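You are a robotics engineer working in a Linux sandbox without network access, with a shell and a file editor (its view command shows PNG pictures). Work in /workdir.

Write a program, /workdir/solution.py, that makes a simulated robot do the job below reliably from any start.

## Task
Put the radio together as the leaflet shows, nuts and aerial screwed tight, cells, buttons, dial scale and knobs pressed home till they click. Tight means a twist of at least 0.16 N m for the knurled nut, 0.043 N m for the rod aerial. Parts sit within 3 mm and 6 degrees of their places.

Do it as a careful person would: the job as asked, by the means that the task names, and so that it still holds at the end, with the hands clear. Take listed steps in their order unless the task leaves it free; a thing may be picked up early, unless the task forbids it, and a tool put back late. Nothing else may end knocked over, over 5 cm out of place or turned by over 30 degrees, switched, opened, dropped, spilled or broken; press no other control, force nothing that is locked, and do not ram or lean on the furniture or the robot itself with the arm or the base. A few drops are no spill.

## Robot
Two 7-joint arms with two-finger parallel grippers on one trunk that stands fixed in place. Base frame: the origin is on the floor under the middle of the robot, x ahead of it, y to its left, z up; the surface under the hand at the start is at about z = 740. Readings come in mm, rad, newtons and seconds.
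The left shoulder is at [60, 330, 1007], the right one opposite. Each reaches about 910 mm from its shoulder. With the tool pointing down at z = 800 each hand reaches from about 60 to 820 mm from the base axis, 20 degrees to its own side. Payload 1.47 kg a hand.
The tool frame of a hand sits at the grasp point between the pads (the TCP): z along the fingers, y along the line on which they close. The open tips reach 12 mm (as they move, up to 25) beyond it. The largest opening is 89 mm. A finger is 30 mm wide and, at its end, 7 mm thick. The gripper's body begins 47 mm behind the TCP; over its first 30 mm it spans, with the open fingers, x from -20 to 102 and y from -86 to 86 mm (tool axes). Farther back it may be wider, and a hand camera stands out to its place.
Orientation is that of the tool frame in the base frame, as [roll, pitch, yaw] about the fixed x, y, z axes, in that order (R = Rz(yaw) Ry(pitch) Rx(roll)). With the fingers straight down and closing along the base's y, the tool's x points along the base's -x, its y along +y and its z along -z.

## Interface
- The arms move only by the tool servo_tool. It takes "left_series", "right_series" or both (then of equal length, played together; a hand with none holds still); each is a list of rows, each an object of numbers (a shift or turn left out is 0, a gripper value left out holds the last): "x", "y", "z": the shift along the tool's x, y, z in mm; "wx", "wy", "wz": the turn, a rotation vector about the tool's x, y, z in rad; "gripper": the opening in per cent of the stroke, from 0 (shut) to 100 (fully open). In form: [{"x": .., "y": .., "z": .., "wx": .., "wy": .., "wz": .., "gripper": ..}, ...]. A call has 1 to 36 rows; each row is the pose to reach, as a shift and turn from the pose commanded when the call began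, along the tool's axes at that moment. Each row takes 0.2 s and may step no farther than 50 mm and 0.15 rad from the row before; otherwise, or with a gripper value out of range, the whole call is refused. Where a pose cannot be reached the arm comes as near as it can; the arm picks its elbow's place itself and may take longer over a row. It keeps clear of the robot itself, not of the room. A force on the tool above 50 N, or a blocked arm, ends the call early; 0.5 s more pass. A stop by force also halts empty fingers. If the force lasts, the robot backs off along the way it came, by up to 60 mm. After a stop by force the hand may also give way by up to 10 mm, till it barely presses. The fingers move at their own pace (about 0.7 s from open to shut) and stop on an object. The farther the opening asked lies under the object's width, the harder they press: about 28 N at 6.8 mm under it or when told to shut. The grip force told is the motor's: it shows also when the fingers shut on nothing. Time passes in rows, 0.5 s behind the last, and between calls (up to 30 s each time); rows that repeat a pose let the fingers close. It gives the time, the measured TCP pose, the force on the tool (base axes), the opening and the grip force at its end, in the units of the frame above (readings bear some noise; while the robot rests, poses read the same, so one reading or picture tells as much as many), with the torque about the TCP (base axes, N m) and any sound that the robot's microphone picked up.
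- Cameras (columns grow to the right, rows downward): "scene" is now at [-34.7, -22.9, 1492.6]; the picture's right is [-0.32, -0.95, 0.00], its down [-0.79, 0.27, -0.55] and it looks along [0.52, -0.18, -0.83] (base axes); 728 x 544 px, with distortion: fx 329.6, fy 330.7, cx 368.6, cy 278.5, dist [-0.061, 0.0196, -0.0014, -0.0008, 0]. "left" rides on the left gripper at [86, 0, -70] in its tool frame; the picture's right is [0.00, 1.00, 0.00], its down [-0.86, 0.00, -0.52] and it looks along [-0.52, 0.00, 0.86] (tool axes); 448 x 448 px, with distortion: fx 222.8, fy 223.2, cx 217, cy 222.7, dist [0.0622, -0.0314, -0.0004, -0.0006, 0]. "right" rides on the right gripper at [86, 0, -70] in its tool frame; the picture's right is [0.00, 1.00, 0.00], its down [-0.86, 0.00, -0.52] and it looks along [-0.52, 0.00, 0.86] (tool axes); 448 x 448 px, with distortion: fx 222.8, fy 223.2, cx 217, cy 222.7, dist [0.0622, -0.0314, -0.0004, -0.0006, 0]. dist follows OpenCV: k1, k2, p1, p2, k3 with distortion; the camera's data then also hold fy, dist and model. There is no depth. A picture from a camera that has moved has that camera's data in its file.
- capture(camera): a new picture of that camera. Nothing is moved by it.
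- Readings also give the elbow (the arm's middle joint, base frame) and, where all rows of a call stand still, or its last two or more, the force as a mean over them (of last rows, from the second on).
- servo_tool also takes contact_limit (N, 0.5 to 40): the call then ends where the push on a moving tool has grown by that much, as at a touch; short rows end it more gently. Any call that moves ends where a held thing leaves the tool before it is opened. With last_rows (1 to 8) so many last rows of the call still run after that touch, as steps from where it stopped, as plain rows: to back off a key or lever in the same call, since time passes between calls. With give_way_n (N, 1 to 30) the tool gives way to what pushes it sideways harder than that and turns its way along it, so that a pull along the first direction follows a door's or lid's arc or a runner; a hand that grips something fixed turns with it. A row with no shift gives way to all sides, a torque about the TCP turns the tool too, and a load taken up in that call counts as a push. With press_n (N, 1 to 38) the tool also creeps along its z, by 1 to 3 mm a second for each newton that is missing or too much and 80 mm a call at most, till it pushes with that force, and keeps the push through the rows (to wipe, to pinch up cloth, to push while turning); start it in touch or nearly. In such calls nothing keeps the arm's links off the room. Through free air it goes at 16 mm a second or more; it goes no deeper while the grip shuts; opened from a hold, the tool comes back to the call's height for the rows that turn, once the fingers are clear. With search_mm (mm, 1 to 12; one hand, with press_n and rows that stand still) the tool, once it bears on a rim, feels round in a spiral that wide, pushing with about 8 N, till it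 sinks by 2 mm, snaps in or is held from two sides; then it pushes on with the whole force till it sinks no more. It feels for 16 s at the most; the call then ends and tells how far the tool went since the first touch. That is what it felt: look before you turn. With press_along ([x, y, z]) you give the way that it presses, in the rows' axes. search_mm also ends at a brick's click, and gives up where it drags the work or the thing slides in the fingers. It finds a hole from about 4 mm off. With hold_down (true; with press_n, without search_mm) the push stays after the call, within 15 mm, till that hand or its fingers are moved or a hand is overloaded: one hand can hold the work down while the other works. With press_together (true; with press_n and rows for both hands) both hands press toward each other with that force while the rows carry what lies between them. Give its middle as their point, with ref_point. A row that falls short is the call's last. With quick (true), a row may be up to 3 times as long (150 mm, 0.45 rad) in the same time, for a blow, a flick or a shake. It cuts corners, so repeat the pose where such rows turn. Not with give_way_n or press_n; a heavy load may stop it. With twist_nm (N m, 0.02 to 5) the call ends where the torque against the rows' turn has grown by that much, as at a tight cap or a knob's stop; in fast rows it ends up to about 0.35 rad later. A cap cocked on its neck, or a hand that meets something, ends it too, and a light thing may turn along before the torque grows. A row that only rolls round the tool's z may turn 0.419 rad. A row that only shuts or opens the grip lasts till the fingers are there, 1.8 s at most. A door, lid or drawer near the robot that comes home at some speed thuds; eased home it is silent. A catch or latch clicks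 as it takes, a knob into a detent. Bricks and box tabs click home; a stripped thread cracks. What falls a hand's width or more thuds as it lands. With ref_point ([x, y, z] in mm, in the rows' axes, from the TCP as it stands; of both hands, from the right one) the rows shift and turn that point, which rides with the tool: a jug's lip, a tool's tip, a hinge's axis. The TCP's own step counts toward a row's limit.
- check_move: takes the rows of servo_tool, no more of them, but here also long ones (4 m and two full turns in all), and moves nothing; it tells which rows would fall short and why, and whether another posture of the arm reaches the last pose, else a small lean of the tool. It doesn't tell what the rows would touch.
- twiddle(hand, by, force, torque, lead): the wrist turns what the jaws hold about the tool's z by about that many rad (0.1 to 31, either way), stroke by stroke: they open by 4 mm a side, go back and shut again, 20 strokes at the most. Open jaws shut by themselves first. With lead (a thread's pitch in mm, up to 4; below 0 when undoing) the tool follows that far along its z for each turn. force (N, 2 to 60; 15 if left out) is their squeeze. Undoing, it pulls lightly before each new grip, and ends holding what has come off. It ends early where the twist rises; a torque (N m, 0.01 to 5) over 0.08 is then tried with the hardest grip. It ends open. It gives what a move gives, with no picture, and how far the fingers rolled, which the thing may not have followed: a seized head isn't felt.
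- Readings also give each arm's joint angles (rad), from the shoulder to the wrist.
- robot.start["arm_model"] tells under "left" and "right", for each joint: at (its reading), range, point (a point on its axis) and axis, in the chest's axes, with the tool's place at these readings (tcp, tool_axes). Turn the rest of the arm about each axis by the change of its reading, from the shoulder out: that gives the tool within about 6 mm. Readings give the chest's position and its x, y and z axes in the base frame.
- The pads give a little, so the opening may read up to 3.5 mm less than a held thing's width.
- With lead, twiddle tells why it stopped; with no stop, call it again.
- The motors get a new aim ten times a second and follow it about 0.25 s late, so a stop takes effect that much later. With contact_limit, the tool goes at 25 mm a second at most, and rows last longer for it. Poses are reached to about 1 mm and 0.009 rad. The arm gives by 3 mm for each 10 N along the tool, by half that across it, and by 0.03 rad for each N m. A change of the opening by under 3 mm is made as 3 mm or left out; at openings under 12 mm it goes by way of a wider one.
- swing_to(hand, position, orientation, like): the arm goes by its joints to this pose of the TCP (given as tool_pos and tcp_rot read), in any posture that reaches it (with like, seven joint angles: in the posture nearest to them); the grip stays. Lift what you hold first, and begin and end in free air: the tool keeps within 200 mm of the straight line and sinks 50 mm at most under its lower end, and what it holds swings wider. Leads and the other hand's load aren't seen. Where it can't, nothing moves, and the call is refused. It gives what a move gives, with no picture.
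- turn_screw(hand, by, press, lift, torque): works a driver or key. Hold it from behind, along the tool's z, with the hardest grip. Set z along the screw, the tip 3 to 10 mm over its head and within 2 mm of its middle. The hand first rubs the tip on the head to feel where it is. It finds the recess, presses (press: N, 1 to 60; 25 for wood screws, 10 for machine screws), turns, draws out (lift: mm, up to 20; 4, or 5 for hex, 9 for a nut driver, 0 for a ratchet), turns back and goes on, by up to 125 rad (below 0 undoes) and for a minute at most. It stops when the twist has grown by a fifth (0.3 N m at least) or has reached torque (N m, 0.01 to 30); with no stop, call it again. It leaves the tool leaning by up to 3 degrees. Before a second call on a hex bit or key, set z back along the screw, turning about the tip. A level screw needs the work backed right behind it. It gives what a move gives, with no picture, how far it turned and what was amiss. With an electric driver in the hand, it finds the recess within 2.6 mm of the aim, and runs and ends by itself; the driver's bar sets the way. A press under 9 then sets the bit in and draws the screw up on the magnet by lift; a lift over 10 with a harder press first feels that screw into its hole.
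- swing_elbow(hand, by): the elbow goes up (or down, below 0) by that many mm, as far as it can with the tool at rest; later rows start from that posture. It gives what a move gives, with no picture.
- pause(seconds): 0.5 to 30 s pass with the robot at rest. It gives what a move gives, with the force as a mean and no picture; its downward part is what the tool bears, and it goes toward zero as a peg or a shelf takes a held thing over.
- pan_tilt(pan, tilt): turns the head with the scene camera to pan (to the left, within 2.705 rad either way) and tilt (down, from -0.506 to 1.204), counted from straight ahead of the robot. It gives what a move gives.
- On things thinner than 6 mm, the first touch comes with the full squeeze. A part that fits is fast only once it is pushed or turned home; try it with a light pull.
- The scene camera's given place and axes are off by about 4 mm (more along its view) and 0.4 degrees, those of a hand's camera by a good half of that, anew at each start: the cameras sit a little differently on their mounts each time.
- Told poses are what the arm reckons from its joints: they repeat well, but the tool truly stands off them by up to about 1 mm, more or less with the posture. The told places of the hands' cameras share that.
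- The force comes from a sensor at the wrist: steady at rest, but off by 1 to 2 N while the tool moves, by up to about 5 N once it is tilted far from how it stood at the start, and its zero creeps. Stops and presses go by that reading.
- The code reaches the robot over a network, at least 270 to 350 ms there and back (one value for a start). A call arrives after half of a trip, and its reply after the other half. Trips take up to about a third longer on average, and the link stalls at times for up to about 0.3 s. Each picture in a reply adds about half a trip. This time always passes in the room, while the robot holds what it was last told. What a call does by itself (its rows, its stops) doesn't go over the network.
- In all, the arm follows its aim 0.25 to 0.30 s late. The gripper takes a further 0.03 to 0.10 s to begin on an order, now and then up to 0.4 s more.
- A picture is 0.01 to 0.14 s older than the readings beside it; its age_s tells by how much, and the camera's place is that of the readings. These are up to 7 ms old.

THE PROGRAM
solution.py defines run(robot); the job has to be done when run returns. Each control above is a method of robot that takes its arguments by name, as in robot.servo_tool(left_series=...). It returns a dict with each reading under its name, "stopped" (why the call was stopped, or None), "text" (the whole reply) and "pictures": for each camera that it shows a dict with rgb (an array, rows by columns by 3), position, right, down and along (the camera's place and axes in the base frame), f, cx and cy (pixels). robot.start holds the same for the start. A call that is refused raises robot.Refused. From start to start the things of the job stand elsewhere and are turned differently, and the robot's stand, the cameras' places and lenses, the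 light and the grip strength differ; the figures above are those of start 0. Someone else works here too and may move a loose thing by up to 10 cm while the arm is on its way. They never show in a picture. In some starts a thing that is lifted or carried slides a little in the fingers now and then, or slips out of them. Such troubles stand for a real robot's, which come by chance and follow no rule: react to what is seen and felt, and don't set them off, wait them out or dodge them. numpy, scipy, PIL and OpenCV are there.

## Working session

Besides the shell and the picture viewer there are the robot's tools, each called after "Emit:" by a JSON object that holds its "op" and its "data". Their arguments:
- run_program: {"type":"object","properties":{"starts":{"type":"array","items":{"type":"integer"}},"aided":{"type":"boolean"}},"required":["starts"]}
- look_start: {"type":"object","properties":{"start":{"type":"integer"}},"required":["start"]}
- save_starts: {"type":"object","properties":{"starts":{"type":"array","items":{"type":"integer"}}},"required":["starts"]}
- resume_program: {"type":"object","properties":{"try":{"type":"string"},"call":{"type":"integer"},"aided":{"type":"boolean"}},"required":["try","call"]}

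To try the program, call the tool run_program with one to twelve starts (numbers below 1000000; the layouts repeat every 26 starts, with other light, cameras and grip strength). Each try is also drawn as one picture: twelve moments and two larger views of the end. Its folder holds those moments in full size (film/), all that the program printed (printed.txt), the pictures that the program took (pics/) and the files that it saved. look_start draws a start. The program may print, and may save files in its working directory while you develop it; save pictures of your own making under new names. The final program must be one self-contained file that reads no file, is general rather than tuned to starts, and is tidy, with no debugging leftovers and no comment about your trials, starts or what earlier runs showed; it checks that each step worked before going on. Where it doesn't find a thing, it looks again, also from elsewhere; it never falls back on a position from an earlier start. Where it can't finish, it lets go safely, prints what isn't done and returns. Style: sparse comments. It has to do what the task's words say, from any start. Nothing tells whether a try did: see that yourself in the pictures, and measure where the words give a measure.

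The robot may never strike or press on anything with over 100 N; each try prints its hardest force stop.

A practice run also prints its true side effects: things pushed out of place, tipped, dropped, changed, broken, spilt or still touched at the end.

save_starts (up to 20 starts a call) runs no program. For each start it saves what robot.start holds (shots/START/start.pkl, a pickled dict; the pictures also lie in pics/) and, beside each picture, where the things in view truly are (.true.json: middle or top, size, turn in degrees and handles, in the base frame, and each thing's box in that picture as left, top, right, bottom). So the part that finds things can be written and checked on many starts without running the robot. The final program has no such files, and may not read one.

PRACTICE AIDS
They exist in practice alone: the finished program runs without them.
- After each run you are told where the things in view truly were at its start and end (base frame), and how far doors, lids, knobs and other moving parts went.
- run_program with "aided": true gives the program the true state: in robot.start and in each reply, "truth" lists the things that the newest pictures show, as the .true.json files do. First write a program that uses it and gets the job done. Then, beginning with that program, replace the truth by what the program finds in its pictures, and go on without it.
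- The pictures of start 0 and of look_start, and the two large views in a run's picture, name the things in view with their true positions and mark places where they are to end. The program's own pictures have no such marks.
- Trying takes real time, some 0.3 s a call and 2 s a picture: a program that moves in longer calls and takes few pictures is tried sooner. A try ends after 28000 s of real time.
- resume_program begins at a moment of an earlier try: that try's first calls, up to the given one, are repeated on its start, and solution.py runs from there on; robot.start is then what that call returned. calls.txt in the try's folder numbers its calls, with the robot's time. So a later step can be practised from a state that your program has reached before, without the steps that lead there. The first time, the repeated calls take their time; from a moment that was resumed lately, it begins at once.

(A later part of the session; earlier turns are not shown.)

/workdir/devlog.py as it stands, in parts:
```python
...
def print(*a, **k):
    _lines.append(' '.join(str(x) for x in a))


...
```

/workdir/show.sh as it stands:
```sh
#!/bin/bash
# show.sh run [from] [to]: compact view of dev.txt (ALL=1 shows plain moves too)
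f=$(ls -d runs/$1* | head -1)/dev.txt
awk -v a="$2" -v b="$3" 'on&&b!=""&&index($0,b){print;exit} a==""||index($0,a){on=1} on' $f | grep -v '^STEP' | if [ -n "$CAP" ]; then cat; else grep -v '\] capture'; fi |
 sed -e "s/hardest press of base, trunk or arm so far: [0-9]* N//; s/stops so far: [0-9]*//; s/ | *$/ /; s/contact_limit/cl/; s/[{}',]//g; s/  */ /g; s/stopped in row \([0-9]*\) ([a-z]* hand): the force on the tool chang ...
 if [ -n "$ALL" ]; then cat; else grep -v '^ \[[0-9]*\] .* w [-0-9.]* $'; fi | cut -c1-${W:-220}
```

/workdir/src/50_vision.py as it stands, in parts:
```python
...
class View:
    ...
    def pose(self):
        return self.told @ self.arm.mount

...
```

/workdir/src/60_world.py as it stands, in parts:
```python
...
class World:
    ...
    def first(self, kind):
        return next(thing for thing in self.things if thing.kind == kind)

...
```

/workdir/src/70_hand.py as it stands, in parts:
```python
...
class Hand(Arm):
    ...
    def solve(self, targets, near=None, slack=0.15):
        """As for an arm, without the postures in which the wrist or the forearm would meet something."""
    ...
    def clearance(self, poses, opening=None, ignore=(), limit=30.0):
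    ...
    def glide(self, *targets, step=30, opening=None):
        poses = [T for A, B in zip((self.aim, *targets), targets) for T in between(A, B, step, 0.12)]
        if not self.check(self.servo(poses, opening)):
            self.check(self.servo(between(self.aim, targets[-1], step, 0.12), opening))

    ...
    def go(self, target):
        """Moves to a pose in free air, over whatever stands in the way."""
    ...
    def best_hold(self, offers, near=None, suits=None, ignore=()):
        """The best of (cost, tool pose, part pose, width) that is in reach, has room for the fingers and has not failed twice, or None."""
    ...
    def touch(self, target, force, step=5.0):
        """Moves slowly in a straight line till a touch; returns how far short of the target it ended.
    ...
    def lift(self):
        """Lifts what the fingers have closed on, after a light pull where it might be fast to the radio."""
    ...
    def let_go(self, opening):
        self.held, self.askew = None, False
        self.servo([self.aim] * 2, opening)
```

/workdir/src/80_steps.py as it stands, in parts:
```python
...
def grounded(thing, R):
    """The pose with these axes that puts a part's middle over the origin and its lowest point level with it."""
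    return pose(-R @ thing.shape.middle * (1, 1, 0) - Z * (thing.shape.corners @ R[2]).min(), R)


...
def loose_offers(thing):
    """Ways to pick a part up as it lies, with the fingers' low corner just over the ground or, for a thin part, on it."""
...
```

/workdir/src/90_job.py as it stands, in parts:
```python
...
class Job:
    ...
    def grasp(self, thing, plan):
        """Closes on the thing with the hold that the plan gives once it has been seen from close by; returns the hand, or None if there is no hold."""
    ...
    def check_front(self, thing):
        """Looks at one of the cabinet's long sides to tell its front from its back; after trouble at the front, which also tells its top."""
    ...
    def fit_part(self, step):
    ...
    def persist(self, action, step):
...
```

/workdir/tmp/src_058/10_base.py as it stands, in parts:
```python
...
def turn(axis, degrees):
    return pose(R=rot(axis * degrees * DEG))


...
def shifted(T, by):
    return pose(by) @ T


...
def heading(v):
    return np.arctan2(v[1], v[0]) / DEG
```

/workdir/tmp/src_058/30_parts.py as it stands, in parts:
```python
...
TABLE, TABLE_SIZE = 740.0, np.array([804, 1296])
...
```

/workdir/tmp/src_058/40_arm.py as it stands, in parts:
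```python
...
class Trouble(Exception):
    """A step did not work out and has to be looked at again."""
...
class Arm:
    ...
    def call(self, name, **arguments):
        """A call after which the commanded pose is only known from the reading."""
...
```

```bash
cd /workdir && cat > e13.py <<'EOF'

ATTEMPTS = 6


def _lay(self, step):
    thing, hand = step.thing, self.right
    self.check_front(thing)
    plan = lambda near: hand.best_hold([o for o in loose_offers(thing) if abs(o[1][:3, 1] @ thing.pose[:3, 0]) > 0.9], near)
    self.grasp(thing, plan)
    hand.lift()
    rng = np.random.default_rng(int(abs(sum(LOG.start['right_tool_pos'])) * 10))
    ch = hand.world.first('chassis')
    ang = rng.choice([-68, 68])
    for k in range(400):
        if k % 50 == 49: ang = -ang
        c = thing.middle + (ch.middle - thing.middle) * rng.uniform(0, 0.7) + rng.normal(size=3) * 50; c[2] = TABLE + rng.uniform(3, 12)
        P = pose(c) @ turn(Z, heading(thing.pose[:3, 0]) + rng.uniform(-180, 180)) @ grounded(thing, turn(X, ang)[:3, :3])
        B = P @ inv(hand.grip)
        if np.isfinite(hand.solve([B, B @ pose(-70 * Z)])[1]).all() and hand.clearance([shifted(B, 10 * Z), B @ pose(-70 * Z)]) > 8:
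            before = thing.pose
            hand.go(shifted(B, 30 * Z)); hand.touch(B, 3)
            print('  DROP', ang, thing.middle, thing.pose[:3, 2])
            hand.let_go(30); hand.glide(hand.aim @ pose(-70 * Z)); hand.call('pause', seconds=1)
            thing.pose = before
            return


def _only(self, step):
    if step.kind == 'cabinet':
        _lay(self, step)
        done = [0]

        def action(step):
            if not done[0]:
                done[0] = 1
                raise Trouble('test drop')
            return self.fit_part(step)
        self.persist(action, step)
        step.done = True


Job.do, Job.make_room = _only, lambda self, step: None
EOF
python3 build.py 99 - - e13.py; cat src/70_hand.py
```

```text
# ---------------------------------------------------------------- hands

Hold = collections.namedtuple('Hold', 'cost hand tool part width opening')


def upward(tool):
    """The way out of a grip that is closest to straight up."""
    return unit(Z - tool[:3, 1] * tool[2, 1])


def way_out(tool):
    """Upward out of a grip, or backward where the fingers are so flat as to reach into something."""
    return upward(tool) if tool[2, 2] < -0.55 else -tool[:3, 2]


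class Hand(Arm):
    """An arm that knows the table: it keeps clear of things, looks at them and carries them."""

    def __init__(self, robot, side, world):
        self.world, self.held, self.grip, self.held_width, self.other = world, None, None, 0, None
        self.clicks, self.tare, self.askew = 0, np.zeros(3), False
        super().__init__(robot, side)
        self.park = tool_pose((300, 430, 1060), 20) if side == 'left' else tool_pose((330, -640, 1060), -30)

    def read(self, reply):
        super().read(reply)
        self.clicks += any(sound in str(reply.get('heard')) for sound in ('snap', 'click'))
        self.leant = 'leant on' in reply['text']
        if self.held:
            self.held.pose = self.tool @ self.grip
        return reply

    def solve(self, targets, near=None, slack=0.15):
        """As for an arm, without the postures in which the wrist or the forearm would meet something."""
        angles, strain = super().solve(targets, near, slack)
        _, axes, points = self.forward(angles)
        low = np.flatnonzero(np.isfinite(strain) & (points[:, 5, 2] < TABLE + 270))
        for back, aside in ((0, -20), (0, 20), (80, 0), (160, 0)) if len(low) else ():
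            room = self.world.distances(points[low, 5] - axes[low, 4] * back + axes[low, 5] * aside, self.world.besides(self.held))
            strain[low[room < 70 - 60 * slack]] = np.inf
        return angles, strain

    def body(self):
        return [Thing('hand', self.tool, shape) for shape in (fingers(round(max(self.width, 0))), WRIST)]

    def surroundings(self, *without):
        return self.world.besides(self.held, *without) + (self.other.body() if self.other.held else [])

    def clearance(self, poses, opening=None, ignore=(), limit=30.0):
        shapes = fingers(round(max(self.width, 0) if opening is None else opening)), WRIST
        points = [shape.face for shape in shapes] + [shape.corners for shape in shapes]
        if self.held and opening is None:
            points += [apply(self.grip, self.held.shape.face[:800]), apply(self.grip, self.held.shape.corners)]
        points, things = np.concatenate(points).astype(np.float32), self.surroundings(*ignore)
        for T in poses:
            if limit > -2:
                limit = self.world.clearance(apply(T, points), things, limit)
        return limit

    def check_load(self, reply):
        if self.held and (self.width < self.held_width - max(1.0, min(4, self.held_width / 2)) or 'left the' in str(reply['stopped'])):
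            self.call('pause', seconds=0.8)
            kind, self.held_width, self.askew = self.held.kind, self.width, self.width > 1
            self.held = self.held if self.askew else None
            raise Trouble(f'the {kind} has {"turned in" if self.askew else "slipped out of"} the {self.side} hand')

    def check(self, reply):
        """Whether a free move got to its end; raises where it met something or the load is gone."""
        self.check_load(reply)
        if reply['stopped'] and 'left the' not in reply['stopped']:
            raise Trouble(f'the {self.side} hand was stopped: {reply["stopped"]}')
        return not reply['stopped']

    def glide(self, *targets, step=30, opening=None):
        poses = [T for A, B in zip((self.aim, *targets), targets) for T in between(A, B, step, 0.12)]
        if not self.check(self.servo(poses, opening)):
            self.check(self.servo(between(self.aim, targets[-1], step, 0.12), opening))

    def approach(self, target, opening=None):
        """A straight move that feels its way where room gets short."""
        poses = [self.aim, *between(self.aim, target)]
        room = [self.clearance([T], opening, limit=7) for T in poses]
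        tight = next((k for k, free in enumerate(room) if free < room[0] - 2), None)
        if tight is None:
            return self.glide(target, step=35, opening=opening)
        print('  tight', np.round(room))  # dev
        self.glide(poses[tight - 1], opening=opening)
        if self.touch(target, 6) > 3:
            self.glide(poses[tight - 1])
            raise Trouble(f'the {self.side} hand met something on its way')

    def creep(self, target):
        """A short move, with the arm's lag made up for."""
        if gap(self.aim, target)[0] > 12:
            raise Trouble('the place has moved away under the hand')
        self.glide(target, step=3)
        miss = step_between(self.tool, target) * (1, 1, 0, 0, 0, 0)
        if np.linalg.norm(miss) > 0.55:
            self.glide(nudged(self.aim, 0.8 * miss))

    def open_to(self, opening):
        if abs(self.width - opening) > 1.5:
            self.servo([self.aim], opening)

    def posture(self, target):
        """Joint angles for a pose, near the present ones where that strains the arm no more than need be."""
        (fresh, fresh_strain), (near, near_strain) = self.solve(target, None, 0.28), self.solve(target, self.joints, 0.28)
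        if np.isinf(min(fresh_strain[0], near_strain[0])):
            raise Trouble(f'the {self.side} hand cannot reach {target[:3, 3].round()}')
        return near[0] if near_strain[0] < fresh_strain[0] + 0.5 else fresh[0]

    def raised(self, T, joints, height):
        """The pose lifted to a height and moved in or out as far as reach asks, with its joint angles."""
        if T[2, 3] >= height:
            return T, joints
        inward = (self.shoulder - T[:3, 3]) * (1, 1, 0)
        inward = unit(inward) * np.sign(np.linalg.norm(inward) - 450)
        poses = [shifted(T, Z * (height - T[2, 3]) + inward * d) for d in (0, 15, 30, 50, 80, 120)]
        angles, strain = self.solve(poses, joints)
        best = np.argmin(strain + 0.1 * np.arange(len(poses)))
        return poses[best], angles[best]

    def route(self, target, goal, height):
        """The poses and joint angles by which to swing to a target at a height, and the tool's path through them."""
        (A, start), (B, end) = stops = [self.raised(self.tool, self.joints, height), self.raised(target, goal, height)]
        middle = self.forward((start + end)[None] / 2)[0][0]
        if np.linalg.norm((middle - (A + B) / 2)[:3, 3]) > 110:
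            stops.insert(1, self.raised(middle, (start + end) / 2, height))
        angles = [np.linspace(a, b, 3 + int(np.abs(b - a).max() * 5 + gap(S, T)[0] / 25)) for (S, a), (T, b) in zip(stops, stops[1:])]
        return stops, self.forward(np.concatenate(angles))[0]

    def go(self, target):
        """Moves to a pose in free air, over whatever stands in the way."""
        goal = self.posture(target)
        if not self.other.held and np.linalg.norm(self.other.tool[:3, 3] - target[:3, 3]) < 500 and target is not self.park:
            self.other.rest()
        margin = min(12, self.clearance([self.tool, target]) - 1.5)
        if np.abs(goal - self.joints).max() < 0.5 and self.clearance(between(self.tool, target)) > margin:
            return self.approach(target)
        routes = []
        for height in range(870, 1100, 30):
            ((A, _), *stops), path = self.route(target, goal, height)
            B, room = stops[-1][0], self.clearance(path)
            if room > 5:
                spare = min(room - 22, self.clearance(between(self.tool, A, 15) + between(B, target, 15)) - margin)
            else:
                spare, stops, path = -99, stops[-1:], []
            routes.append((spare + height / 50, A, B, stops, path))
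            if spare > 0:
                break
        _, A, B, stops, path = max(routes, key=lambda route: route[0])
        spare > 0 or print('  UNFREE', [round(route[0] - 17.4 - 0.6 * k) for k, route in enumerate(routes)])  # dev
        if A is not self.tool:
            self.approach(A)
        if self.held and self.held.kind in ROUND + ROLLERS and len(path):
            # A part that rolls is carried gently: flung from a swing, it could leave the table.
            self.glide(*path[1:-1], B)
            print('  carried', len(path), round(gap(self.tool, B)[0], 1), (stops[-1][1] - self.joints).round(2))  # dev
            stops = [(T, joints) for T, joints in stops[-1:] if np.abs(joints - self.joints).max() > 0.25 or gap(self.tool, T)[0] > 2.5]
        try:
            for T, joints in stops:
                self.check(self.swing(T, joints))
        except Refusal:
            self.glide(*path[1:-1], B)
        if B is not target:
            self.approach(target)

    def rest(self):
        if gap(self.tool, self.park)[0] > 20:
            self.go(self.park)

    def look(self, target=None):
        if target is not None:
            self.go(target)
        view = View(self, self.robot.capture(camera=self.side)['pictures'][self.side])
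        self.tool = view.tool
        if self.held:
            self.held.pose = self.tool @ self.grip
        return view

    def viewpoints(self, point, distance, pitches, ignore):
        """Reachable poses with the point in the clear half of the picture, the handiest first, each with its line of sight."""
        poses = [tool_pose(point, a, p) @ pose(-MOUNT[:3, 3] - distance * unit(np.array([-0.38, 0, 1]))) for p in pitches for a in range(0, 360, 30)]
        angles, strain = self.solve(poses)
        cost = strain + 0.08 * np.abs(angles - self.joints).max(1) + self.world.doubt * RANDOM.random(len(poses)) / 3
        for k in np.argsort(cost)[:np.isfinite(cost).sum()]:
            eye = (poses[k] @ MOUNT)[:3, 3]
            blocked = any(thing.shape.hides(apply(inv(thing.pose), [point]), apply(inv(thing.pose), eye))[0] for thing in self.world.besides(*ignore))
            if not blocked and self.clearance([poses[k]]) > 15:
                yield poses[k], unit(eye - point)

    def look_round(self, point, distance, count, ignore, pitches=(0, 25, 50)):
        """Yields a growing list of pictures of a point, each from another side."""
        views, sights = [], []
        for _ in range(count):
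            options = self.viewpoints(point, distance, pitches, ignore)
            target, sight = next(((T, s) for T, s in options if all(s @ other < 0.91 for other in sights)), (None, Z))
            if target is not None or not views:
                views.append(self.look(target))
                sights.append(sight)
                yield views

    def best_hold(self, offers, near=None, suits=None, ignore=()):
        """The best of (cost, tool pose, part pose, width) that is in reach, has room for the fingers and has not failed twice, or None."""
        if not offers:
            return None
        angles, strain = self.solve([offer[1] for offer in offers])
        costs = strain + [cost + (self.world.doubt * RANDOM.random() if near is None else min(sum(gap(near, tool)), 40) / 16) for cost, tool, _, _ in offers]
        failed = np.array([sum(np.less(gap(offer[1], T), (8, 18)).all() for T in self.world.failures) for offer in offers])
        costs += np.where(failed < 2, 2.0 * failed, np.inf)
        best, least = None, np.inf
        for k in np.argsort(costs)[:200]:
            if costs[k] >= least:
                break
            _, tool, part, width = offers[k]
            if suits and not suits(inv(tool) @ part, width):
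                continue
            for play in (18, 10, 6):
                opening = min(width + play, STROKE)
                way = [shifted(tool, way_out(tool) * d) for d in (6, 18, 36, 60)]
                room = self.clearance(way, opening, ignore, 2.5 * self.clearance([tool], opening, ignore, 1.2))
                cost = costs[k] + (18 - play) / 12 + (3 - room) / 2 + 8 * (room < 0.5)
                if room > -2 and cost < least and np.isfinite(self.solve(way[-1], angles[k])[1][0]):
                    best, least = Hold(cost, self, tool, part, width, opening), cost
                if room > 2.5:
                    break
        return best

    def touch(self, target, force, step=5.0):
        """Moves slowly in a straight line till a touch; returns how far short of the target it ended.

        A stop that leaves no force on the tool counts only once the hand gets no farther."""
        way, self.tare, short = unit(target[:3, 3] - self.aim[:3, 3]), self.force, np.inf
        while True:
            reply = self.servo(between(self.aim, target, step), contact_limit=force)
            self.check_load(reply)
            before, short = short, (target[:3, 3] - self.tool[:3, 3]) @ way
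            if self.leant:
                return np.inf
            if not reply['stopped'] or short < 2.5 or short > before - 1.5 or (self.tare - self.force) @ way > 1.5:
                return short

    def push_way(self):
        """The way to press for a plumb force, since the arm gives outward under load."""
        return unit(0.4 * unit((self.shoulder - self.aim[:3, 3]) * (1, 1, 0)) - Z)

    def bear_down(self, poses, force):
        return self.servo(poses, press_n=force, press_along=(self.push_way() @ self.aim[:3, :3]).tolist())

    def ease_off(self):
        """Takes back a push, which outlasts its call."""
        for _ in range(4):
            if self.force[2] > 2.5:
                self.servo([shifted(self.aim, -(0.55 * self.force[2] + 1) * self.push_way())])

    def close_on(self, thing, hold):
        """Shuts the fingers, which centre and square the part between them; they may ride over a board's edges and take its components."""
        self.servo([self.aim] * 2, 0)
        if not min(hold.width - 3.5, 15 if thing.kind in BOARDS else STROKE) < self.width < hold.width + 2.5:
            raise Trouble(f'the fingers found {self.width} mm, not the {thing.kind}')
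        grip = inv(hold.tool) @ hold.part
        miss = step_between(np.eye(4), inv(self.tool) @ hold.tool) * (1, 0, 1, 0, 1, 0)
        self.held, self.grip, self.held_width = thing, nudged(np.eye(4), miss) @ grip, self.width
        thing.pose = self.tool @ self.grip

    def lift(self):
        """Lifts what the fingers have closed on, after a light pull where it might be fast to the radio."""
        start, up, thing, chassis = self.aim, upward(self.aim), self.held, self.world.first('chassis')
        beside = chassis.shape.distance(apply(inv(chassis.pose) @ thing.pose, thing.shape.corners)).min() < 15
        pulls = (4, 8) if beside or self.world.ground(thing.middle, thing.kind) > ALOFT else ()
        for height in pulls:
            self.servo([shifted(start, up * height)])
            print('  pull', self.tare[2] - self.force[2])  # dev
            fast = self.tare[2] - self.force[2] > (3.7 if thing.kind in ('cabinet', 'panel') else 2.4)
            if fast or self.width < self.held_width - 4:
                self.world.failures.append(start)
                self.servo([start])
                self.let_go(self.held_width + 5)
                self.glide(shifted(start, up * 50))
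                raise Stuck(f'the {thing.kind} is fast to the radio') if fast else Trouble(f'the fingers have slid off the {thing.kind}')
        self.glide(*(shifted(start, up * height) for height in (max(pulls, default=4), 12, 40)))

    def let_go(self, opening):
        self.held, self.askew = None, False
        self.servo([self.aim] * 2, opening)
```

Emit:
{"op": "run_program", "data": {"starts": [4,7,9,12,15,17], "aided": true}}

```text
start 4: the program ran to its end; ended at 176 s after 80 calls; force stops 0; side effects: none; picture: runs/060_start4/film.png
truly, at the start (base frame, mm): radio chassis middle [552.0, -323.0, 796.0], turned -77.0 degrees; transformer middle [627.0, 58.0, 759.0], turned 24.0 degrees; square speaker middle [568.0, 41.0, 761.0], turned 81.0 degrees; amplifier board middle [654.0, -13.0, 783.0], turned -90.0 degrees; tuner board middle [655.0, -89.0, 778.0], turned -90.0 degrees; ferrite rod middle [505.0, 214.0, 746.0], turned 106.0 degrees; radio cabinet middle [632.0, -569.0, 784.0], turned -9.0 degrees; control panel middle [338.0, -487.0, 750.0], turned 80.0 degrees; carrying handle middle [359.0, -329.0, 758.0], turned 12.0 degrees; radio cell middle [364.0, 141.0, 753.0], turned -173.0 degrees; radio cell middle [715.0, -311.0, 753.0], turned -63.0 degrees; radio cell middle [285.0, -129.0, 753.0], turned -127.0 degrees; knurled nut middle [818.0, -60.0, 746.0], turned -162.0 degrees; knurled nut middle [772.0, -93.0, 746.0], turned 133.0 degrees; red band button middle [575.0, -120.0, 754.0], turned -179.0 degrees; yellow band button middle [285.0, 46.0, 746.0], turned -171.0 degrees
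truly, at the end (base frame, mm): radio chassis middle [552.0, -317.0, 796.0], turned -77.0 degrees; transformer middle [627.0, 58.0, 759.0], turned 24.0 degrees; square speaker middle [568.0, 41.0, 761.0], turned 81.0 degrees; amplifier board middle [654.0, -13.0, 783.0], turned -90.0 degrees; tuner board middle [655.0, -89.0, 778.0], turned -90.0 degrees; ferrite rod middle [505.0, 214.0, 746.0], turned 106.0 degrees; radio cabinet middle [559.0, -568.0, 784.0], turned -10.0 degrees; control panel middle [338.0, -487.0, 750.0], turned 80.0 degrees; carrying handle middle [359.0, -329.0, 758.0], turned 12.0 degrees; radio cell middle [364.0, 141.0, 753.0], turned -173.0 degrees; radio cell middle [715.0, -311.0, 753.0], turned -63.0 degrees; radio cell middle [285.0, -129.0, 753.0], turned -127.0 degrees; knurled nut middle [818.0, -60.0, 746.0], turned -162.0 degrees; knurled nut middle [772.0, -93.0, 746.0], turned 133.0 degrees; red band button middle [575.0, -120.0, 754.0], turned -179.0 degrees; yellow band button middle [285.0, 46.0, 746.0], turned -171.0 degrees
ws, True)
    ~~~~~~~~~~~~~~~~^^^^^^^^^^^^^^^^^^^
TypeError: _new_radio() takes 3 positional arguments but 4 were given

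0 done; cabinet: the cabinet has slipped out of the right hand ; real 225 cpu 46 MB 452 calls 80 in calls 137

start 7: the program ran to its end; ended at 186 s after 82 calls; force stops 0; side effects: none; picture: runs/060_start7/film.png
truly, at the start (base frame, mm): radio chassis middle [443.0, -304.0, 796.0], turned 95.0 degrees; transformer middle [620.0, -26.0, 759.0], turned 87.0 degrees; square speaker middle [757.0, 74.0, 750.0], turned -121.0 degrees; amplifier board middle [654.0, -13.0, 783.0], turned -90.0 degrees; tuner board middle [655.0, -89.0, 778.0], turned -90.0 degrees; ferrite rod middle [534.0, 65.0, 754.0], turned -90.0 degrees; radio cabinet middle [698.0, -600.0, 784.0], turned 120.0 degrees; control panel middle [464.0, -510.0, 750.0], turned -49.0 degrees; carrying handle middle [658.0, -284.0, 758.0], turned -143.0 degrees; radio cell middle [623.0, 65.0, 761.0], turned 42.0 degrees; radio cell middle [561.0, 180.0, 753.0], turned 162.0 degrees; radio cell middle [595.0, -158.0, 761.0], turned -24.0 degrees; knurled nut middle [401.0, -143.0, 746.0], turned -88.0 degrees; knurled nut middle [323.0, -12.0, 746.0], turned -177.0 degrees; red band button middle [488.0, -48.0, 754.0], turned -56.0 degrees; yellow band button middle [439.0, 38.0, 748.0], turned -91.0 degrees
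truly, at the end (base frame, mm): radio chassis middle [443.0, -304.0, 796.0], turned 95.0 degrees; transformer middle [620.0, -26.0, 759.0], turned 87.0 degrees; square speaker middle [757.0, 74.0, 750.0], turned -121.0 degrees; amplifier board middle [654.0, -13.0, 783.0], turned -90.0 degrees; tuner board middle [655.0, -89.0, 778.0], turned -90.0 degrees; ferrite rod middle [534.0, 65.0, 754.0], turned -90.0 degrees; radio cabinet middle [444.0, -304.0, 790.0], turned 95.0 degrees; control panel middle [463.0, -510.0, 750.0], turned -49.0 degrees; carrying handle middle [658.0, -284.0, 758.0], turned -143.0 degrees; radio cell middle [623.0, 65.0, 761.0], turned 42.0 degrees; radio cell middle [561.0, 180.0, 753.0], turned 162.0 degrees; radio cell middle [595.0, -158.0, 761.0], turned -24.0 degrees; knurled nut middle [401.0, -143.0, 746.0], turned -88.0 degrees; knurled nut middle [323.0, -12.0, 746.0], turned -177.0 degrees; red band button middle [488.0, -48.0, 754.0], turned -56.0 degrees; yellow band button middle [439.0, 38.0, 748.0], turned -91.0 degrees
1 done; Not done: transformer, speaker, amplifier, tuner, cell, cell, cell, ro ; real 240 cpu 37 MB 452 calls 82 in calls 160

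start 9: the program ran to its end; ended at 183 s after 81 calls; force stops 0; side effects: none; picture: runs/060_start9/film.png
truly, at the start (base frame, mm): radio chassis middle [439.0, -345.0, 796.0], turned -112.0 degrees; transformer middle [584.0, 50.0, 759.0], turned 137.0 degrees; square speaker middle [689.0, 198.0, 750.0], turned -172.0 degrees; amplifier board middle [654.0, -13.0, 783.0], turned -90.0 degrees; tuner board middle [655.0, -89.0, 778.0], turned -90.0 degrees; ferrite rod middle [518.0, 98.0, 754.0], turned -98.0 degrees; radio cabinet middle [606.0, -547.0, 784.0], turned -82.0 degrees; control panel middle [427.0, -601.0, 750.0], turned 89.0 degrees; carrying handle middle [625.0, -221.0, 758.0], turned 8.0 degrees; radio cell middle [638.0, 171.0, 753.0], turned -50.0 degrees; radio cell middle [705.0, -77.0, 753.0], turned -104.0 degrees; radio cell middle [409.0, -48.0, 753.0], turned 147.0 degrees; knurled nut middle [770.0, 66.0, 746.0], turned -42.0 degrees; knurled nut middle [469.0, -9.0, 754.0], turned -98.0 degrees; red band button middle [551.0, -98.0, 754.0], turned 164.0 degrees; yellow band button middle [700.0, -173.0, 746.0], turned 129.0 degrees
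truly, at the end (base frame, mm): radio chassis middle [439.0, -345.0, 796.0], turned -112.0 degrees; transformer middle [584.0, 50.0, 759.0], turned 137.0 degrees; square speaker middle [689.0, 198.0, 750.0], turned -172.0 degrees; amplifier board middle [654.0, -13.0, 783.0], turned -90.0 degrees; tuner board middle [655.0, -89.0, 778.0], turned -90.0 degrees; ferrite rod middle [518.0, 98.0, 754.0], turned -98.0 degrees; radio cabinet middle [439.0, -345.0, 790.0], turned -112.0 degrees; control panel middle [428.0, -599.0, 750.0], turned 89.0 degrees; carrying handle middle [625.0, -221.0, 758.0], turned 8.0 degrees; radio cell middle [638.0, 171.0, 753.0], turned -50.0 degrees; radio cell middle [705.0, -77.0, 753.0], turned -104.0 degrees; radio cell middle [409.0, -48.0, 753.0], turned 147.0 degrees; knurled nut middle [770.0, 66.0, 746.0], turned -42.0 degrees; knurled nut middle [469.0, -9.0, 754.0], turned -98.0 degrees; red band button middle [551.0, -98.0, 754.0], turned 164.0 degrees; yellow band button middle [700.0, -173.0, 746.0], turned 129.0 degrees
1 done; Not done: transformer, speaker, amplifier, tuner, cell, cell, cell, ro ; real 234 cpu 36 MB 453 calls 81 in calls 159

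start 12: the program ran to its end; ended at 298 s after 131 calls; force stops 0; side effects: none; picture: runs/060_start12/film.png
truly, at the start (base frame, mm): radio chassis middle [538.0, -358.0, 796.0], turned -94.0 degrees; transformer middle [531.0, 179.0, 751.0], turned -72.0 degrees; square speaker middle [833.0, 34.0, 750.0], turned -111.0 degrees; amplifier board middle [695.0, -58.0, 783.0], turned -89.0 degrees; tuner board middle [697.0, -134.0, 778.0], turned -89.0 degrees; ferrite rod middle [384.0, -300.0, 746.0], turned -124.0 degrees; radio cabinet middle [781.0, -609.0, 784.0], turned 173.0 degrees; control panel middle [492.0, -625.0, 750.0], turned 119.0 degrees; carrying handle middle [661.0, -424.0, 758.0], turned -92.0 degrees; radio cell middle [604.0, 68.0, 761.0], turned 52.0 degrees; radio cell middle [358.0, -153.0, 753.0], turned -3.0 degrees; radio cell middle [714.0, -348.0, 753.0], turned 69.0 degrees; knurled nut middle [444.0, -409.0, 746.0], turned 39.0 degrees; knurled nut middle [661.0, 126.0, 746.0], turned 28.0 degrees; red band button middle [348.0, -75.0, 746.0], turned -124.0 degrees; yellow band button middle [367.0, -196.0, 746.0], turned 52.0 degrees
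truly, at the end (base frame, mm): radio chassis middle [539.0, -358.0, 796.0], turned -94.0 degrees; transformer middle [531.0, 179.0, 751.0], turned -72.0 degrees; square speaker middle [833.0, 34.0, 750.0], turned -111.0 degrees; amplifier board middle [695.0, -58.0, 783.0], turned -89.0 degrees; tuner board middle [697.0, -134.0, 778.0], turned -89.0 degrees; ferrite rod middle [384.0, -300.0, 746.0], turned -124.0 degrees; radio cabinet middle [538.0, -358.0, 790.0], turned -94.0 degrees; control panel middle [492.0, -625.0, 750.0], turned 119.0 degrees; carrying handle middle [660.0, -424.0, 758.0], turned -92.0 degrees; radio cell middle [604.0, 68.0, 761.0], turned 52.0 degrees; radio cell middle [358.0, -153.0, 753.0], turned -3.0 degrees; radio cell middle [714.0, -348.0, 753.0], turned 69.0 degrees; knurled nut middle [444.0, -409.0, 746.0], turned 39.0 degrees; knurled nut middle [661.0, 126.0, 746.0], turned 28.0 degrees; red band button middle [348.0, -75.0, 746.0], turned -124.0 degrees; yellow band button middle [367.0, -196.0, 746.0], turned 52.0 degrees
1 done; Not done: transformer, speaker, amplifier, tuner, cell, cell, cell, ro ; real 349 cpu 41 MB 451 calls 131 in calls 266

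start 15: the program ran to its end; ended at 284 s after 122 calls; force stops 0; side effects: none; picture: runs/060_start15/film.png
truly, at the start (base frame, mm): radio chassis middle [424.0, -381.0, 796.0], turned -154.0 degrees; transformer middle [675.0, 19.0, 759.0], turned -67.0 degrees; square speaker middle [705.0, -21.0, 756.0], turned -164.0 degrees; amplifier board middle [654.0, -63.0, 783.0], turned -90.0 degrees; tuner board middle [655.0, -139.0, 778.0], turned -90.0 degrees; ferrite rod middle [387.0, 93.0, 746.0], turned 22.0 degrees; radio cabinet middle [659.0, -558.0, 784.0], turned -80.0 degrees; control panel middle [474.0, -625.0, 750.0], turned -140.0 degrees; carrying handle middle [636.0, -374.0, 758.0], turned -130.0 degrees; radio cell middle [552.0, 99.0, 753.0], turned 60.0 degrees; radio cell middle [702.0, -249.0, 753.0], turned 156.0 degrees; radio cell middle [459.0, -29.0, 761.0], turned 85.0 degrees; knurled nut middle [616.0, -75.0, 754.0], turned 141.0 degrees; knurled nut middle [358.0, -121.0, 746.0], turned 66.0 degrees; red band button middle [566.0, 32.0, 754.0], turned -58.0 degrees; yellow band button middle [503.0, -7.0, 754.0], turned 75.0 degrees
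truly, at the end (base frame, mm): radio chassis middle [423.0, -381.0, 796.0], turned -154.0 degrees; transformer middle [675.0, 19.0, 759.0], turned -67.0 degrees; square speaker middle [705.0, -21.0, 756.0], turned -164.0 degrees; amplifier board middle [654.0, -63.0, 783.0], turned -90.0 degrees; tuner board middle [655.0, -139.0, 778.0], turned -90.0 degrees; ferrite rod middle [387.0, 93.0, 746.0], turned 22.0 degrees; radio cabinet middle [423.0, -381.0, 790.0], turned 26.0 degrees; control panel middle [474.0, -626.0, 750.0], turned -140.0 degrees; carrying handle middle [636.0, -374.0, 758.0], turned -130.0 degrees; radio cell middle [552.0, 99.0, 753.0], turned 60.0 degrees; radio cell middle [702.0, -249.0, 753.0], turned 156.0 degrees; radio cell middle [459.0, -29.0, 761.0], turned 85.0 degrees; knurled nut middle [616.0, -75.0, 754.0], turned 141.0 degrees; knurled nut middle [358.0, -121.0, 746.0], turned 66.0 degrees; red band button middle [566.0, 32.0, 754.0], turned -58.0 degrees; yellow band button middle [503.0, -7.0, 754.0], turned 75.0 degrees
1 done; Not done: transformer, speaker, amplifier, tuner, cell, cell, cell, ro ; real 347 cpu 55 MB 452 calls 122 in calls 245

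start 17: the program ran to its end; ended at 180 s after 79 calls; force stops 0; side effects: none; picture: runs/060_start17/film.png
truly, at the start (base frame, mm): radio chassis middle [357.0, -366.0, 796.0], turned -8.0 degrees; transformer middle [406.0, -64.0, 751.0], turned -4.0 degrees; square speaker middle [703.0, 40.0, 756.0], turned -169.0 degrees; amplifier board middle [662.0, -23.0, 783.0], turned -88.0 degrees; tuner board middle [666.0, -99.0, 778.0], turned -88.0 degrees; ferrite rod middle [496.0, 29.0, 754.0], turned 178.0 degrees; radio cabinet middle [638.0, -618.0, 784.0], turned 82.0 degrees; control panel middle [392.0, -533.0, 750.0], turned -142.0 degrees; carrying handle middle [641.0, -388.0, 758.0], turned 171.0 degrees; radio cell middle [521.0, -204.0, 757.0], turned 110.0 degrees; radio cell middle [556.0, 197.0, 753.0], turned -8.0 degrees; radio cell middle [491.0, -304.0, 753.0], turned -122.0 degrees; knurled nut middle [374.0, -267.0, 746.0], turned 128.0 degrees; knurled nut middle [457.0, -125.0, 750.0], turned 47.0 degrees; red band button middle [520.0, -363.0, 746.0], turned -41.0 degrees; yellow band button middle [716.0, -142.0, 748.0], turned -88.0 degrees
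truly, at the end (base frame, mm): radio chassis middle [357.0, -366.0, 796.0], turned -8.0 degrees; transformer middle [406.0, -64.0, 751.0], turned -4.0 degrees; square speaker middle [703.0, 40.0, 756.0], turned -169.0 degrees; amplifier board middle [662.0, -23.0, 783.0], turned -88.0 degrees; tuner board middle [666.0, -99.0, 778.0], turned -88.0 degrees; ferrite rod middle [496.0, 29.0, 754.0], turned 178.0 degrees; radio cabinet middle [358.0, -367.0, 790.0], turned -8.0 degrees; control panel middle [392.0, -533.0, 750.0], turned -142.0 degrees; carrying handle middle [643.0, -364.0, 748.0], turned 174.0 degrees; radio cell middle [521.0, -204.0, 757.0], turned 110.0 degrees; radio cell middle [556.0, 197.0, 753.0], turned -8.0 degrees; radio cell middle [491.0, -304.0, 753.0], turned -122.0 degrees; knurled nut middle [374.0, -267.0, 746.0], turned 128.0 degrees; knurled nut middle [457.0, -125.0, 750.0], turned 47.0 degrees; red band button middle [520.0, -363.0, 746.0], turned -41.0 degrees; yellow band button middle [716.0, -142.0, 748.0], turned -88.0 degrees
1 done; Not done: transformer, speaker, amplifier, tuner, cell, cell, cell, ro ; real 235 cpu 36 MB 451 calls 79 in calls 152
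```

```bash
cd /workdir && grep -n "_new_radio" -A6 devlog.py | head -30; for s in 4 7 9 12 15 17; do echo "=== $s"; W=200 ./show.sh 060_start$s | grep -v '^ \[' | tail -n +6 | head -50; done
```

```text
101:def _new_radio(self, base, views):
102-    r = _radio(self, base, views); _record('radio', base, views)
103-    return r
104-
105-
106-def _new_recover(self, step, attempt):
107-    STATES[f'{self.steps.index(step)}r{attempt}'] = _state(self)
--
119:Hand.look, Job.locate, Job.sight_load, Job.sight_radio = _new_look, _new_locate, _new_load, _new_radio
120-Job.__init__, Job.do, Job.place = _new_init, _new_do, _new_place
121-
122-
123-def run(robot):
124-    global LOG
125-    t = _time.time(); c = _time.process_time()
=== 4
 locate cabinet True 0.68 [632.34 -569.08 784.] moved [-0.41 -2.11 0.] tilt 0.0 
 front 1.3424021005630493 1.0
 locate cabinet True 0.73 [632.48 -568.81 784.] moved [0.14 0.28 0.] tilt 0.0 
 DROP 68 [615.94 -517.69 804.86] [-0.72 -0.58 0.37]
cabinet: test drop
 locate cabinet True 0.54 [531.91 -459.65 787.39] moved [-100.57 108.74 37.39] tilt 3.8 
 locate cabinet True 0.59 [532.04 -459.84 787.37] moved [-100.44 108.56 37.37] tilt 3.8 
 locate cabinet True 0.73 [532.25 -459.84 787.41] moved [0.2 0. 0.04] tilt 3.9 
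 front 1.4067654311656952 0.9976993537666079
 locate cabinet True 0.79 [532.14 -460.07 787.35] moved [-0.11 -0.24 -0.06] tilt 4.0 
cabinet: the cabinet has slipped out of the right hand
 File "solution.py" line 2488 in _only
 self.persist(action step)
 File "solution.py" line 2239 in persist
 self.recover(step attempt)
 File "solution.py" line 2398 in _new_recover
 return _recover(self step attempt)
 File "solution.py" line 2225 in recover
 self.sight_radio(base views True)
TypeError: _new_radio() takes 3 positional arguments but 4 were given

=== 7
 locate cabinet True 0.75 [698.44 -600.15 784.] moved [0.14 -2.63 0.] tilt 0.0 
 front 6.1823775231679425 1.0
 locate cabinet True 0.73 [698.57 -600.39 784.] moved [0.13 -0.24 0.] tilt 0.0 
 DROP -68 [637.25 -599.95 808.81] [-0.56 -0.74 0.37]
cabinet: test drop
 locate cabinet True 0.39 [603.64 -616.85 784.] moved [-95.8 -16.68 34.] tilt 0.0 
 locate cabinet True 0.76 [619.35 -616.81 788.61] moved [-80.09 -16.64 38.61] tilt 2.6 
 locate cabinet True 0.71 [619.3 -617.05 788.58] moved [-0.06 -0.23 -0.02] tilt 2.6 
 front 1.4929392833549244 0.9989961242468877
 locate cabinet True 0.85 [619.26 -616.94 788.55] moved [-0.04 0.11 -0.04] tilt 2.7 
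 load kept 0.70 [0.2 -0.1 0.16 -0.37 0.11 0.49]
 radio 0.53 [-0.23 0.2 -0.3 -0.07]
 load kept 0.69 [0.05 0.03 0.05 -1.02 0.19 0.69]
 radio 0.57 [-0.16 -0.17 0.21 -0.83]
 at entry 0 0 [0.53 -0.05 -0.31 1.31 -4.01 1.66]
 down -0.0 [0.5 -0.83 -0.01 -1.88 -3.01 -0.35] [-0.3 0.1 0.5]
 radio 0.55 [0.49 0. 0.43 -0.26]
 inspect 0.82 1.5 [0.26 0.13 -0.07 7.29 -0.33 -2.77]
Not done: transformer speaker amplifier tuner cell cell cell rod panel handle nut nut red button yellow button blue button dial scale volume knob tuning knob aerial
=== 9
 locate cabinet True 0.69 [605.75 -546.84 784.] moved [0.37 -1.87 -0.] tilt 0.0 
 front 4.792262890918022 1.0
 locate cabinet True 0.78 [605.7 -546.77 784.] moved [-0.05 0.06 0.] tilt 0.0 
 DROP 68 [557.72 -518.56 807.78] [-0.33 -0.87 0.37]
cabinet: test drop
 locate cabinet True 0.72 [533.85 -549.9 789.66] moved [-72.34 -3.14 39.66] tilt 5.1 
 locate cabinet True 0.71 [534.02 -549.81 789.58] moved [0.16 0.09 -0.07] tilt 4.9 
 front 0.2894577938012588 0.9963276366356716
 locate cabinet True 0.82 [534.36 -549.79 789.58] moved [0.34 0.02 0.] tilt 5.0 
 load kept 0.30 SLID 0.70 free 0.81 [0.74 0.42 6.84 -9.31 -2.09 2.94]
 radio 0.54 [0.11 0.38 0.22 -1.32]
 load kept 0.80 [0. 0.02 0.01 -0.76 -0.57 -0.49]
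 radio 0.53 [-0.28 -0.27 -0.38 -0.38]
 at entry 0 0 [0.05 0.43 0.38 -0.25 -2.15 2.43]
 down -0.0 [-0. 0.43 -0.02 -0.25 -1.15 0.44] [-0.8 -1. 2.9]
 radio 0.55 [0.12 0.17 0.8 0.02]
 inspect 0.81 1.9 [0.33 0.61 -0.13 10.92 -0.21 -0.01]
Not done: transformer speaker amplifier tuner cell cell cell rod panel handle nut nut red button yellow button blue button dial scale volume knob tuning knob aerial
=== 12
 locate cabinet True 0.67 [781.67 -609.46 784.] moved [0.63 1.53 0.] tilt 0.0 
 front 1.679728478193283 0.9999999999999999
 locate cabinet True 0.77 [781.29 -609.35 784.] moved [-0.38 0.11 0.] tilt 0.0 
 DROP 68 [716.96 -575.54 803.63] [-0.92 -0.1 0.38]
cabinet: test drop
 locate cabinet True 0.5 [898.16 -693.83 786.15] moved [117.61 -84.54 36.15] tilt 90.0 
 locate cabinet True 0.49 [898.01 -693.28 786.15] moved [117.46 -83.99 36.15] tilt 90.0 
 fetch cabinet 
 locate cabinet True 0.6 [898.3 -692.4 786.15] moved [0.29 0.89 0.] tilt 90.0 
 fetch cabinet 
 locate cabinet True 0.56 [355.8 182.12 786.15] moved [-4.2 2.12 0.] tilt 90.0 
 locate cabinet True 0.75 [359.26 59.35 784.] moved [-0.74 -0.65 0.] tilt 0.0 
 front 1.073000505566597 1.0
 locate cabinet True 0.85 [359.58 59.35 784.08] moved [0.32 0. 0.08] tilt 0.1 
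 load kept 0.75 [0.06 0.14 0.06 -1.12 -0.71 0.2]
 radio 0.54 [0.09 -0.03 0.1 -0.36]
 load kept 0.74 [-0. -0.02 0.01 -0.31 -0.51 0.29]
 radio 0.54 [0.04 0.04 -0.13 0.48]
 at entry 0 0 [0.22 -0.18 0.28 1.12 1.81 -3.42]
 down -0.1 [-0.03 0.19 -0.12 1.12 0.81 -3.42] [-0.4 0.4 1.7]
 radio 0.56 [-0.1 -0.29 0.54 -4.02]
 inspect 0.84 1.6 [0.2 -0.57 -0.21 -8.39 1.75 -3.2]
Not done: transformer speaker amplifier tuner cell cell cell rod panel handle nut nut red button yellow button blue button dial scale volume knob tuning knob aerial
=== 15
 locate cabinet True 0.71 [659.33 -558.57 784.] moved [-0.16 -1.25 0.] tilt 0.0 
 front 1.1196791380643845 1.0
 locate cabinet True 0.76 [658.93 -558.91 784.] moved [-0.4 -0.34 0.] tilt 0.0 
 DROP 68 [509.87 -523.29 801.64] [0.17 -0.91 0.37]
cabinet: test drop
 locate cabinet True 0.38 [510.3 -523.63 797.3] moved [-147.48 35.65 47.3] tilt 104.3 
 locate cabinet True 0.42 [510.2 -524.75 798.12] moved [-147.58 34.53 48.12] tilt 106.9 
 fetch cabinet 
 locate cabinet True 0.49 [510.02 -524.25 797.86] moved [-0.18 0.5 -0.27] tilt 106.8 
 fetch cabinet 
 locate cabinet True 0.68 [591.23 -778.11 786.15] moved [-38.77 -28.11 0.] tilt 90.0 
 locate cabinet True 0.53 [591.09 -777.89 786.15] moved [-0.14 0.22 0.] tilt 90.0 
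 locate cabinet True 0.61 [600.77 -780.82 784.] moved [0.77 -0.82 0.] tilt 0.0 
 front 4.87195131554644 1.0
 locate cabinet True 0.79 [600.71 -780.38 784.24] moved [-0.06 0.44 0.24] tilt 0.2 
 load kept 0.65 [0.11 0.21 0.1 -0.71 0.54 -0.99]
 radio 0.48 [0.34 0.05 0.12 -2.84]
 load kept 0.65 free 0.72 [-0.4 -0.18 0.31 1.7 -2.62 1.21]
 radio 0.49 [-0.03 -0.1 -0.12 1.34]
 at entry 0 0 [-0.04 -0.68 -0.29 -1.97 -4.06 -0.75]
 down -0.4 [0.3 -0.54 -0.39 -2.97 -3.06 -0.75] [0.1 0.3 0.3]
 radio 0.53 [-0.47 -0.29 0.22 -0.72]
 inspect 0.82 1.7 [0.14 0.01 -0.07 1.9 0.77 -2.18]
Not done: transformer speaker amplifier tuner cell cell cell rod panel handle nut nut red button yellow button blue button dial scale volume knob tuning knob aerial
=== 17
 locate cabinet True 0.65 [638.42 -617.35 784.] moved [0.01 1.13 0.] tilt 0.0 
 front 5.967465817531621 1.0
 locate cabinet True 0.71 [638.23 -617.45 784.] moved [-0.19 -0.1 0.] tilt 0.0 
 DROP -68 [593.55 -495.92 803.43] [0.18 0.91 0.37]
cabinet: test drop
 locate cabinet True 0.69 [673.76 -569.25 784.] moved [35.48 48.05 34.] tilt 0.0 
 locate cabinet True 0.72 [674.03 -568.61 784.] moved [0.27 0.64 0.] tilt 0.0 
 front 1.2838545441627502 1.0
 locate cabinet True 0.81 [673.64 -569.07 784.] moved [-0.39 -0.46 0.] tilt 0.0 
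 load kept 0.76 [0.38 -0.23 0.26 1.25 -1.67 1.79]
 radio 0.47 [0.4 -0.01 0.01 1.8]
 load kept 0.77 [0.09 -0.04 0.08 -0.92 0.42 0.88]
 radio 0.5 [-0.26 0.04 0.13 0.37]
 at entry 0 0 [-0.13 -0.27 0.2 1.18 -1.51 -1.46]
 down -0.3 [0.59 -0.57 -0.3 3.18 -1.51 -1.46] [0.4 0.2 0.]
 radio 0.52 [0.5 -0.47 0.53 -1.51]
 inspect 0.83 1.5 [0.16 -0.97 -0.12 -9.8 0.13 -1.02]
Not done: transformer speaker amplifier tuner cell cell cell rod panel handle nut nut red button yellow button blue button dial scale volume knob tuning knob aerial
```

View /workdir/runs/060_start15/film.png

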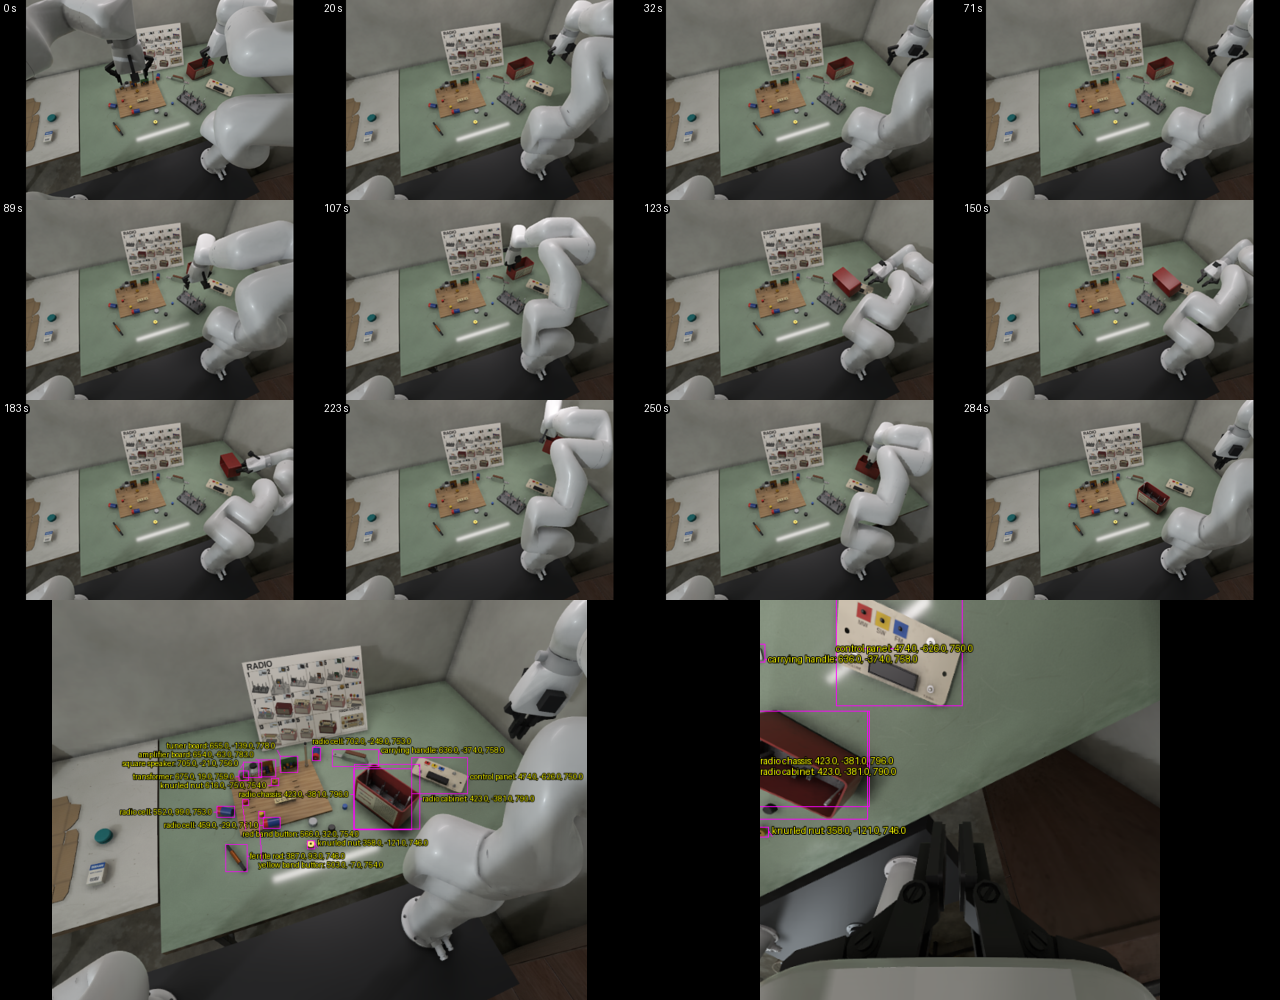

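```bash
cd /workdir && sed -i 's/def _new_radio(self, base, views):/def _new_radio(self, base, views, *more):/; s/r = _radio(self, base, views); _record/r = _radio(self, base, views, *more); _record/' devlog.py; ls runs/060_start15/pics/*.png | tail -n +16 | tr '\n' ' '; CAP=1 ALL=1 W=120 ./show.sh 060_start15 | grep -E 'capture|locate|front|fetch' | tail -45
```

```text
runs/060_start15/pics/037_right.png runs/060_start15/pics/040_right.png runs/060_start15/pics/043_right.png runs/060_start15/pics/046_right.png runs/060_start15/pics/048_right.png runs/060_start15/pics/052_right.png runs/060_start15/pics/055_right.png runs/060_start15/pics/074_right.png runs/060_start15/pics/077_right.png runs/060_start15/pics/081_right.png runs/060_start15/pics/083_right.png runs/060_start15/pics/104_right.png runs/060_start15/pics/106_right.png runs/060_start15/pics/108_right.png runs/060_start15/pics/110_right.png runs/060_start15/pics/125_right.png runs/060_start15/pics/129_right.png runs/060_start15/pics/131_right.png runs/060_start15/pics/138_right.png runs/060_start15/pics/141_right.png runs/060_start15/pics/150_right.png  [5] capture right
 [7] capture right
 [9] capture right
 [11] capture right
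 [13] capture right
 [15] capture right
 [17] capture right
 [20] capture left
 [22] capture left
 [24] capture left
 [26] capture left
 [29] capture right
 [31] capture right
 [33] capture right
 [35] capture right
 [37] capture right
 locate cabinet True 0.71 [659.33 -558.57 784.] moved [-0.16 -1.25 0.] tilt 0.0 
 front 1.1196791380643845 1.0
 [40] capture right
 [42] capture right
 locate cabinet True 0.76 [658.93 -558.91 784.] moved [-0.4 -0.34 0.] tilt 0.0 
 [57] capture right
 locate cabinet True 0.38 [510.3 -523.63 797.3] moved [-147.48 35.65 47.3] tilt 104.3 
 [59] capture right
 locate cabinet True 0.42 [510.2 -524.75 798.12] moved [-147.58 34.53 48.12] tilt 106.9 
 fetch cabinet 
 [62] capture right
 [64] capture right
 locate cabinet True 0.49 [510.02 -524.25 797.86] moved [-0.18 0.5 -0.27] tilt 106.8 
 fetch cabinet 
 [81] capture right
 [83] capture right
 locate cabinet True 0.68 [591.23 -778.11 786.15] moved [-38.77 -28.11 0.] tilt 90.0 
 [85] capture right
 [87] capture right
 locate cabinet True 0.53 [591.09 -777.89 786.15] moved [-0.14 0.22 0.] tilt 90.0 
 [100] capture right
 locate cabinet True 0.61 [600.77 -780.82 784.] moved [0.77 -0.82 0.] tilt 0.0 
 front 4.87195131554644 1.0
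 [103] capture right
 [105] capture right
 locate cabinet True 0.79 [600.71 -780.38 784.24] moved [-0.06 0.44 0.24] tilt 0.2 
 [111] capture right
 [114] capture right
 [121] capture right
```

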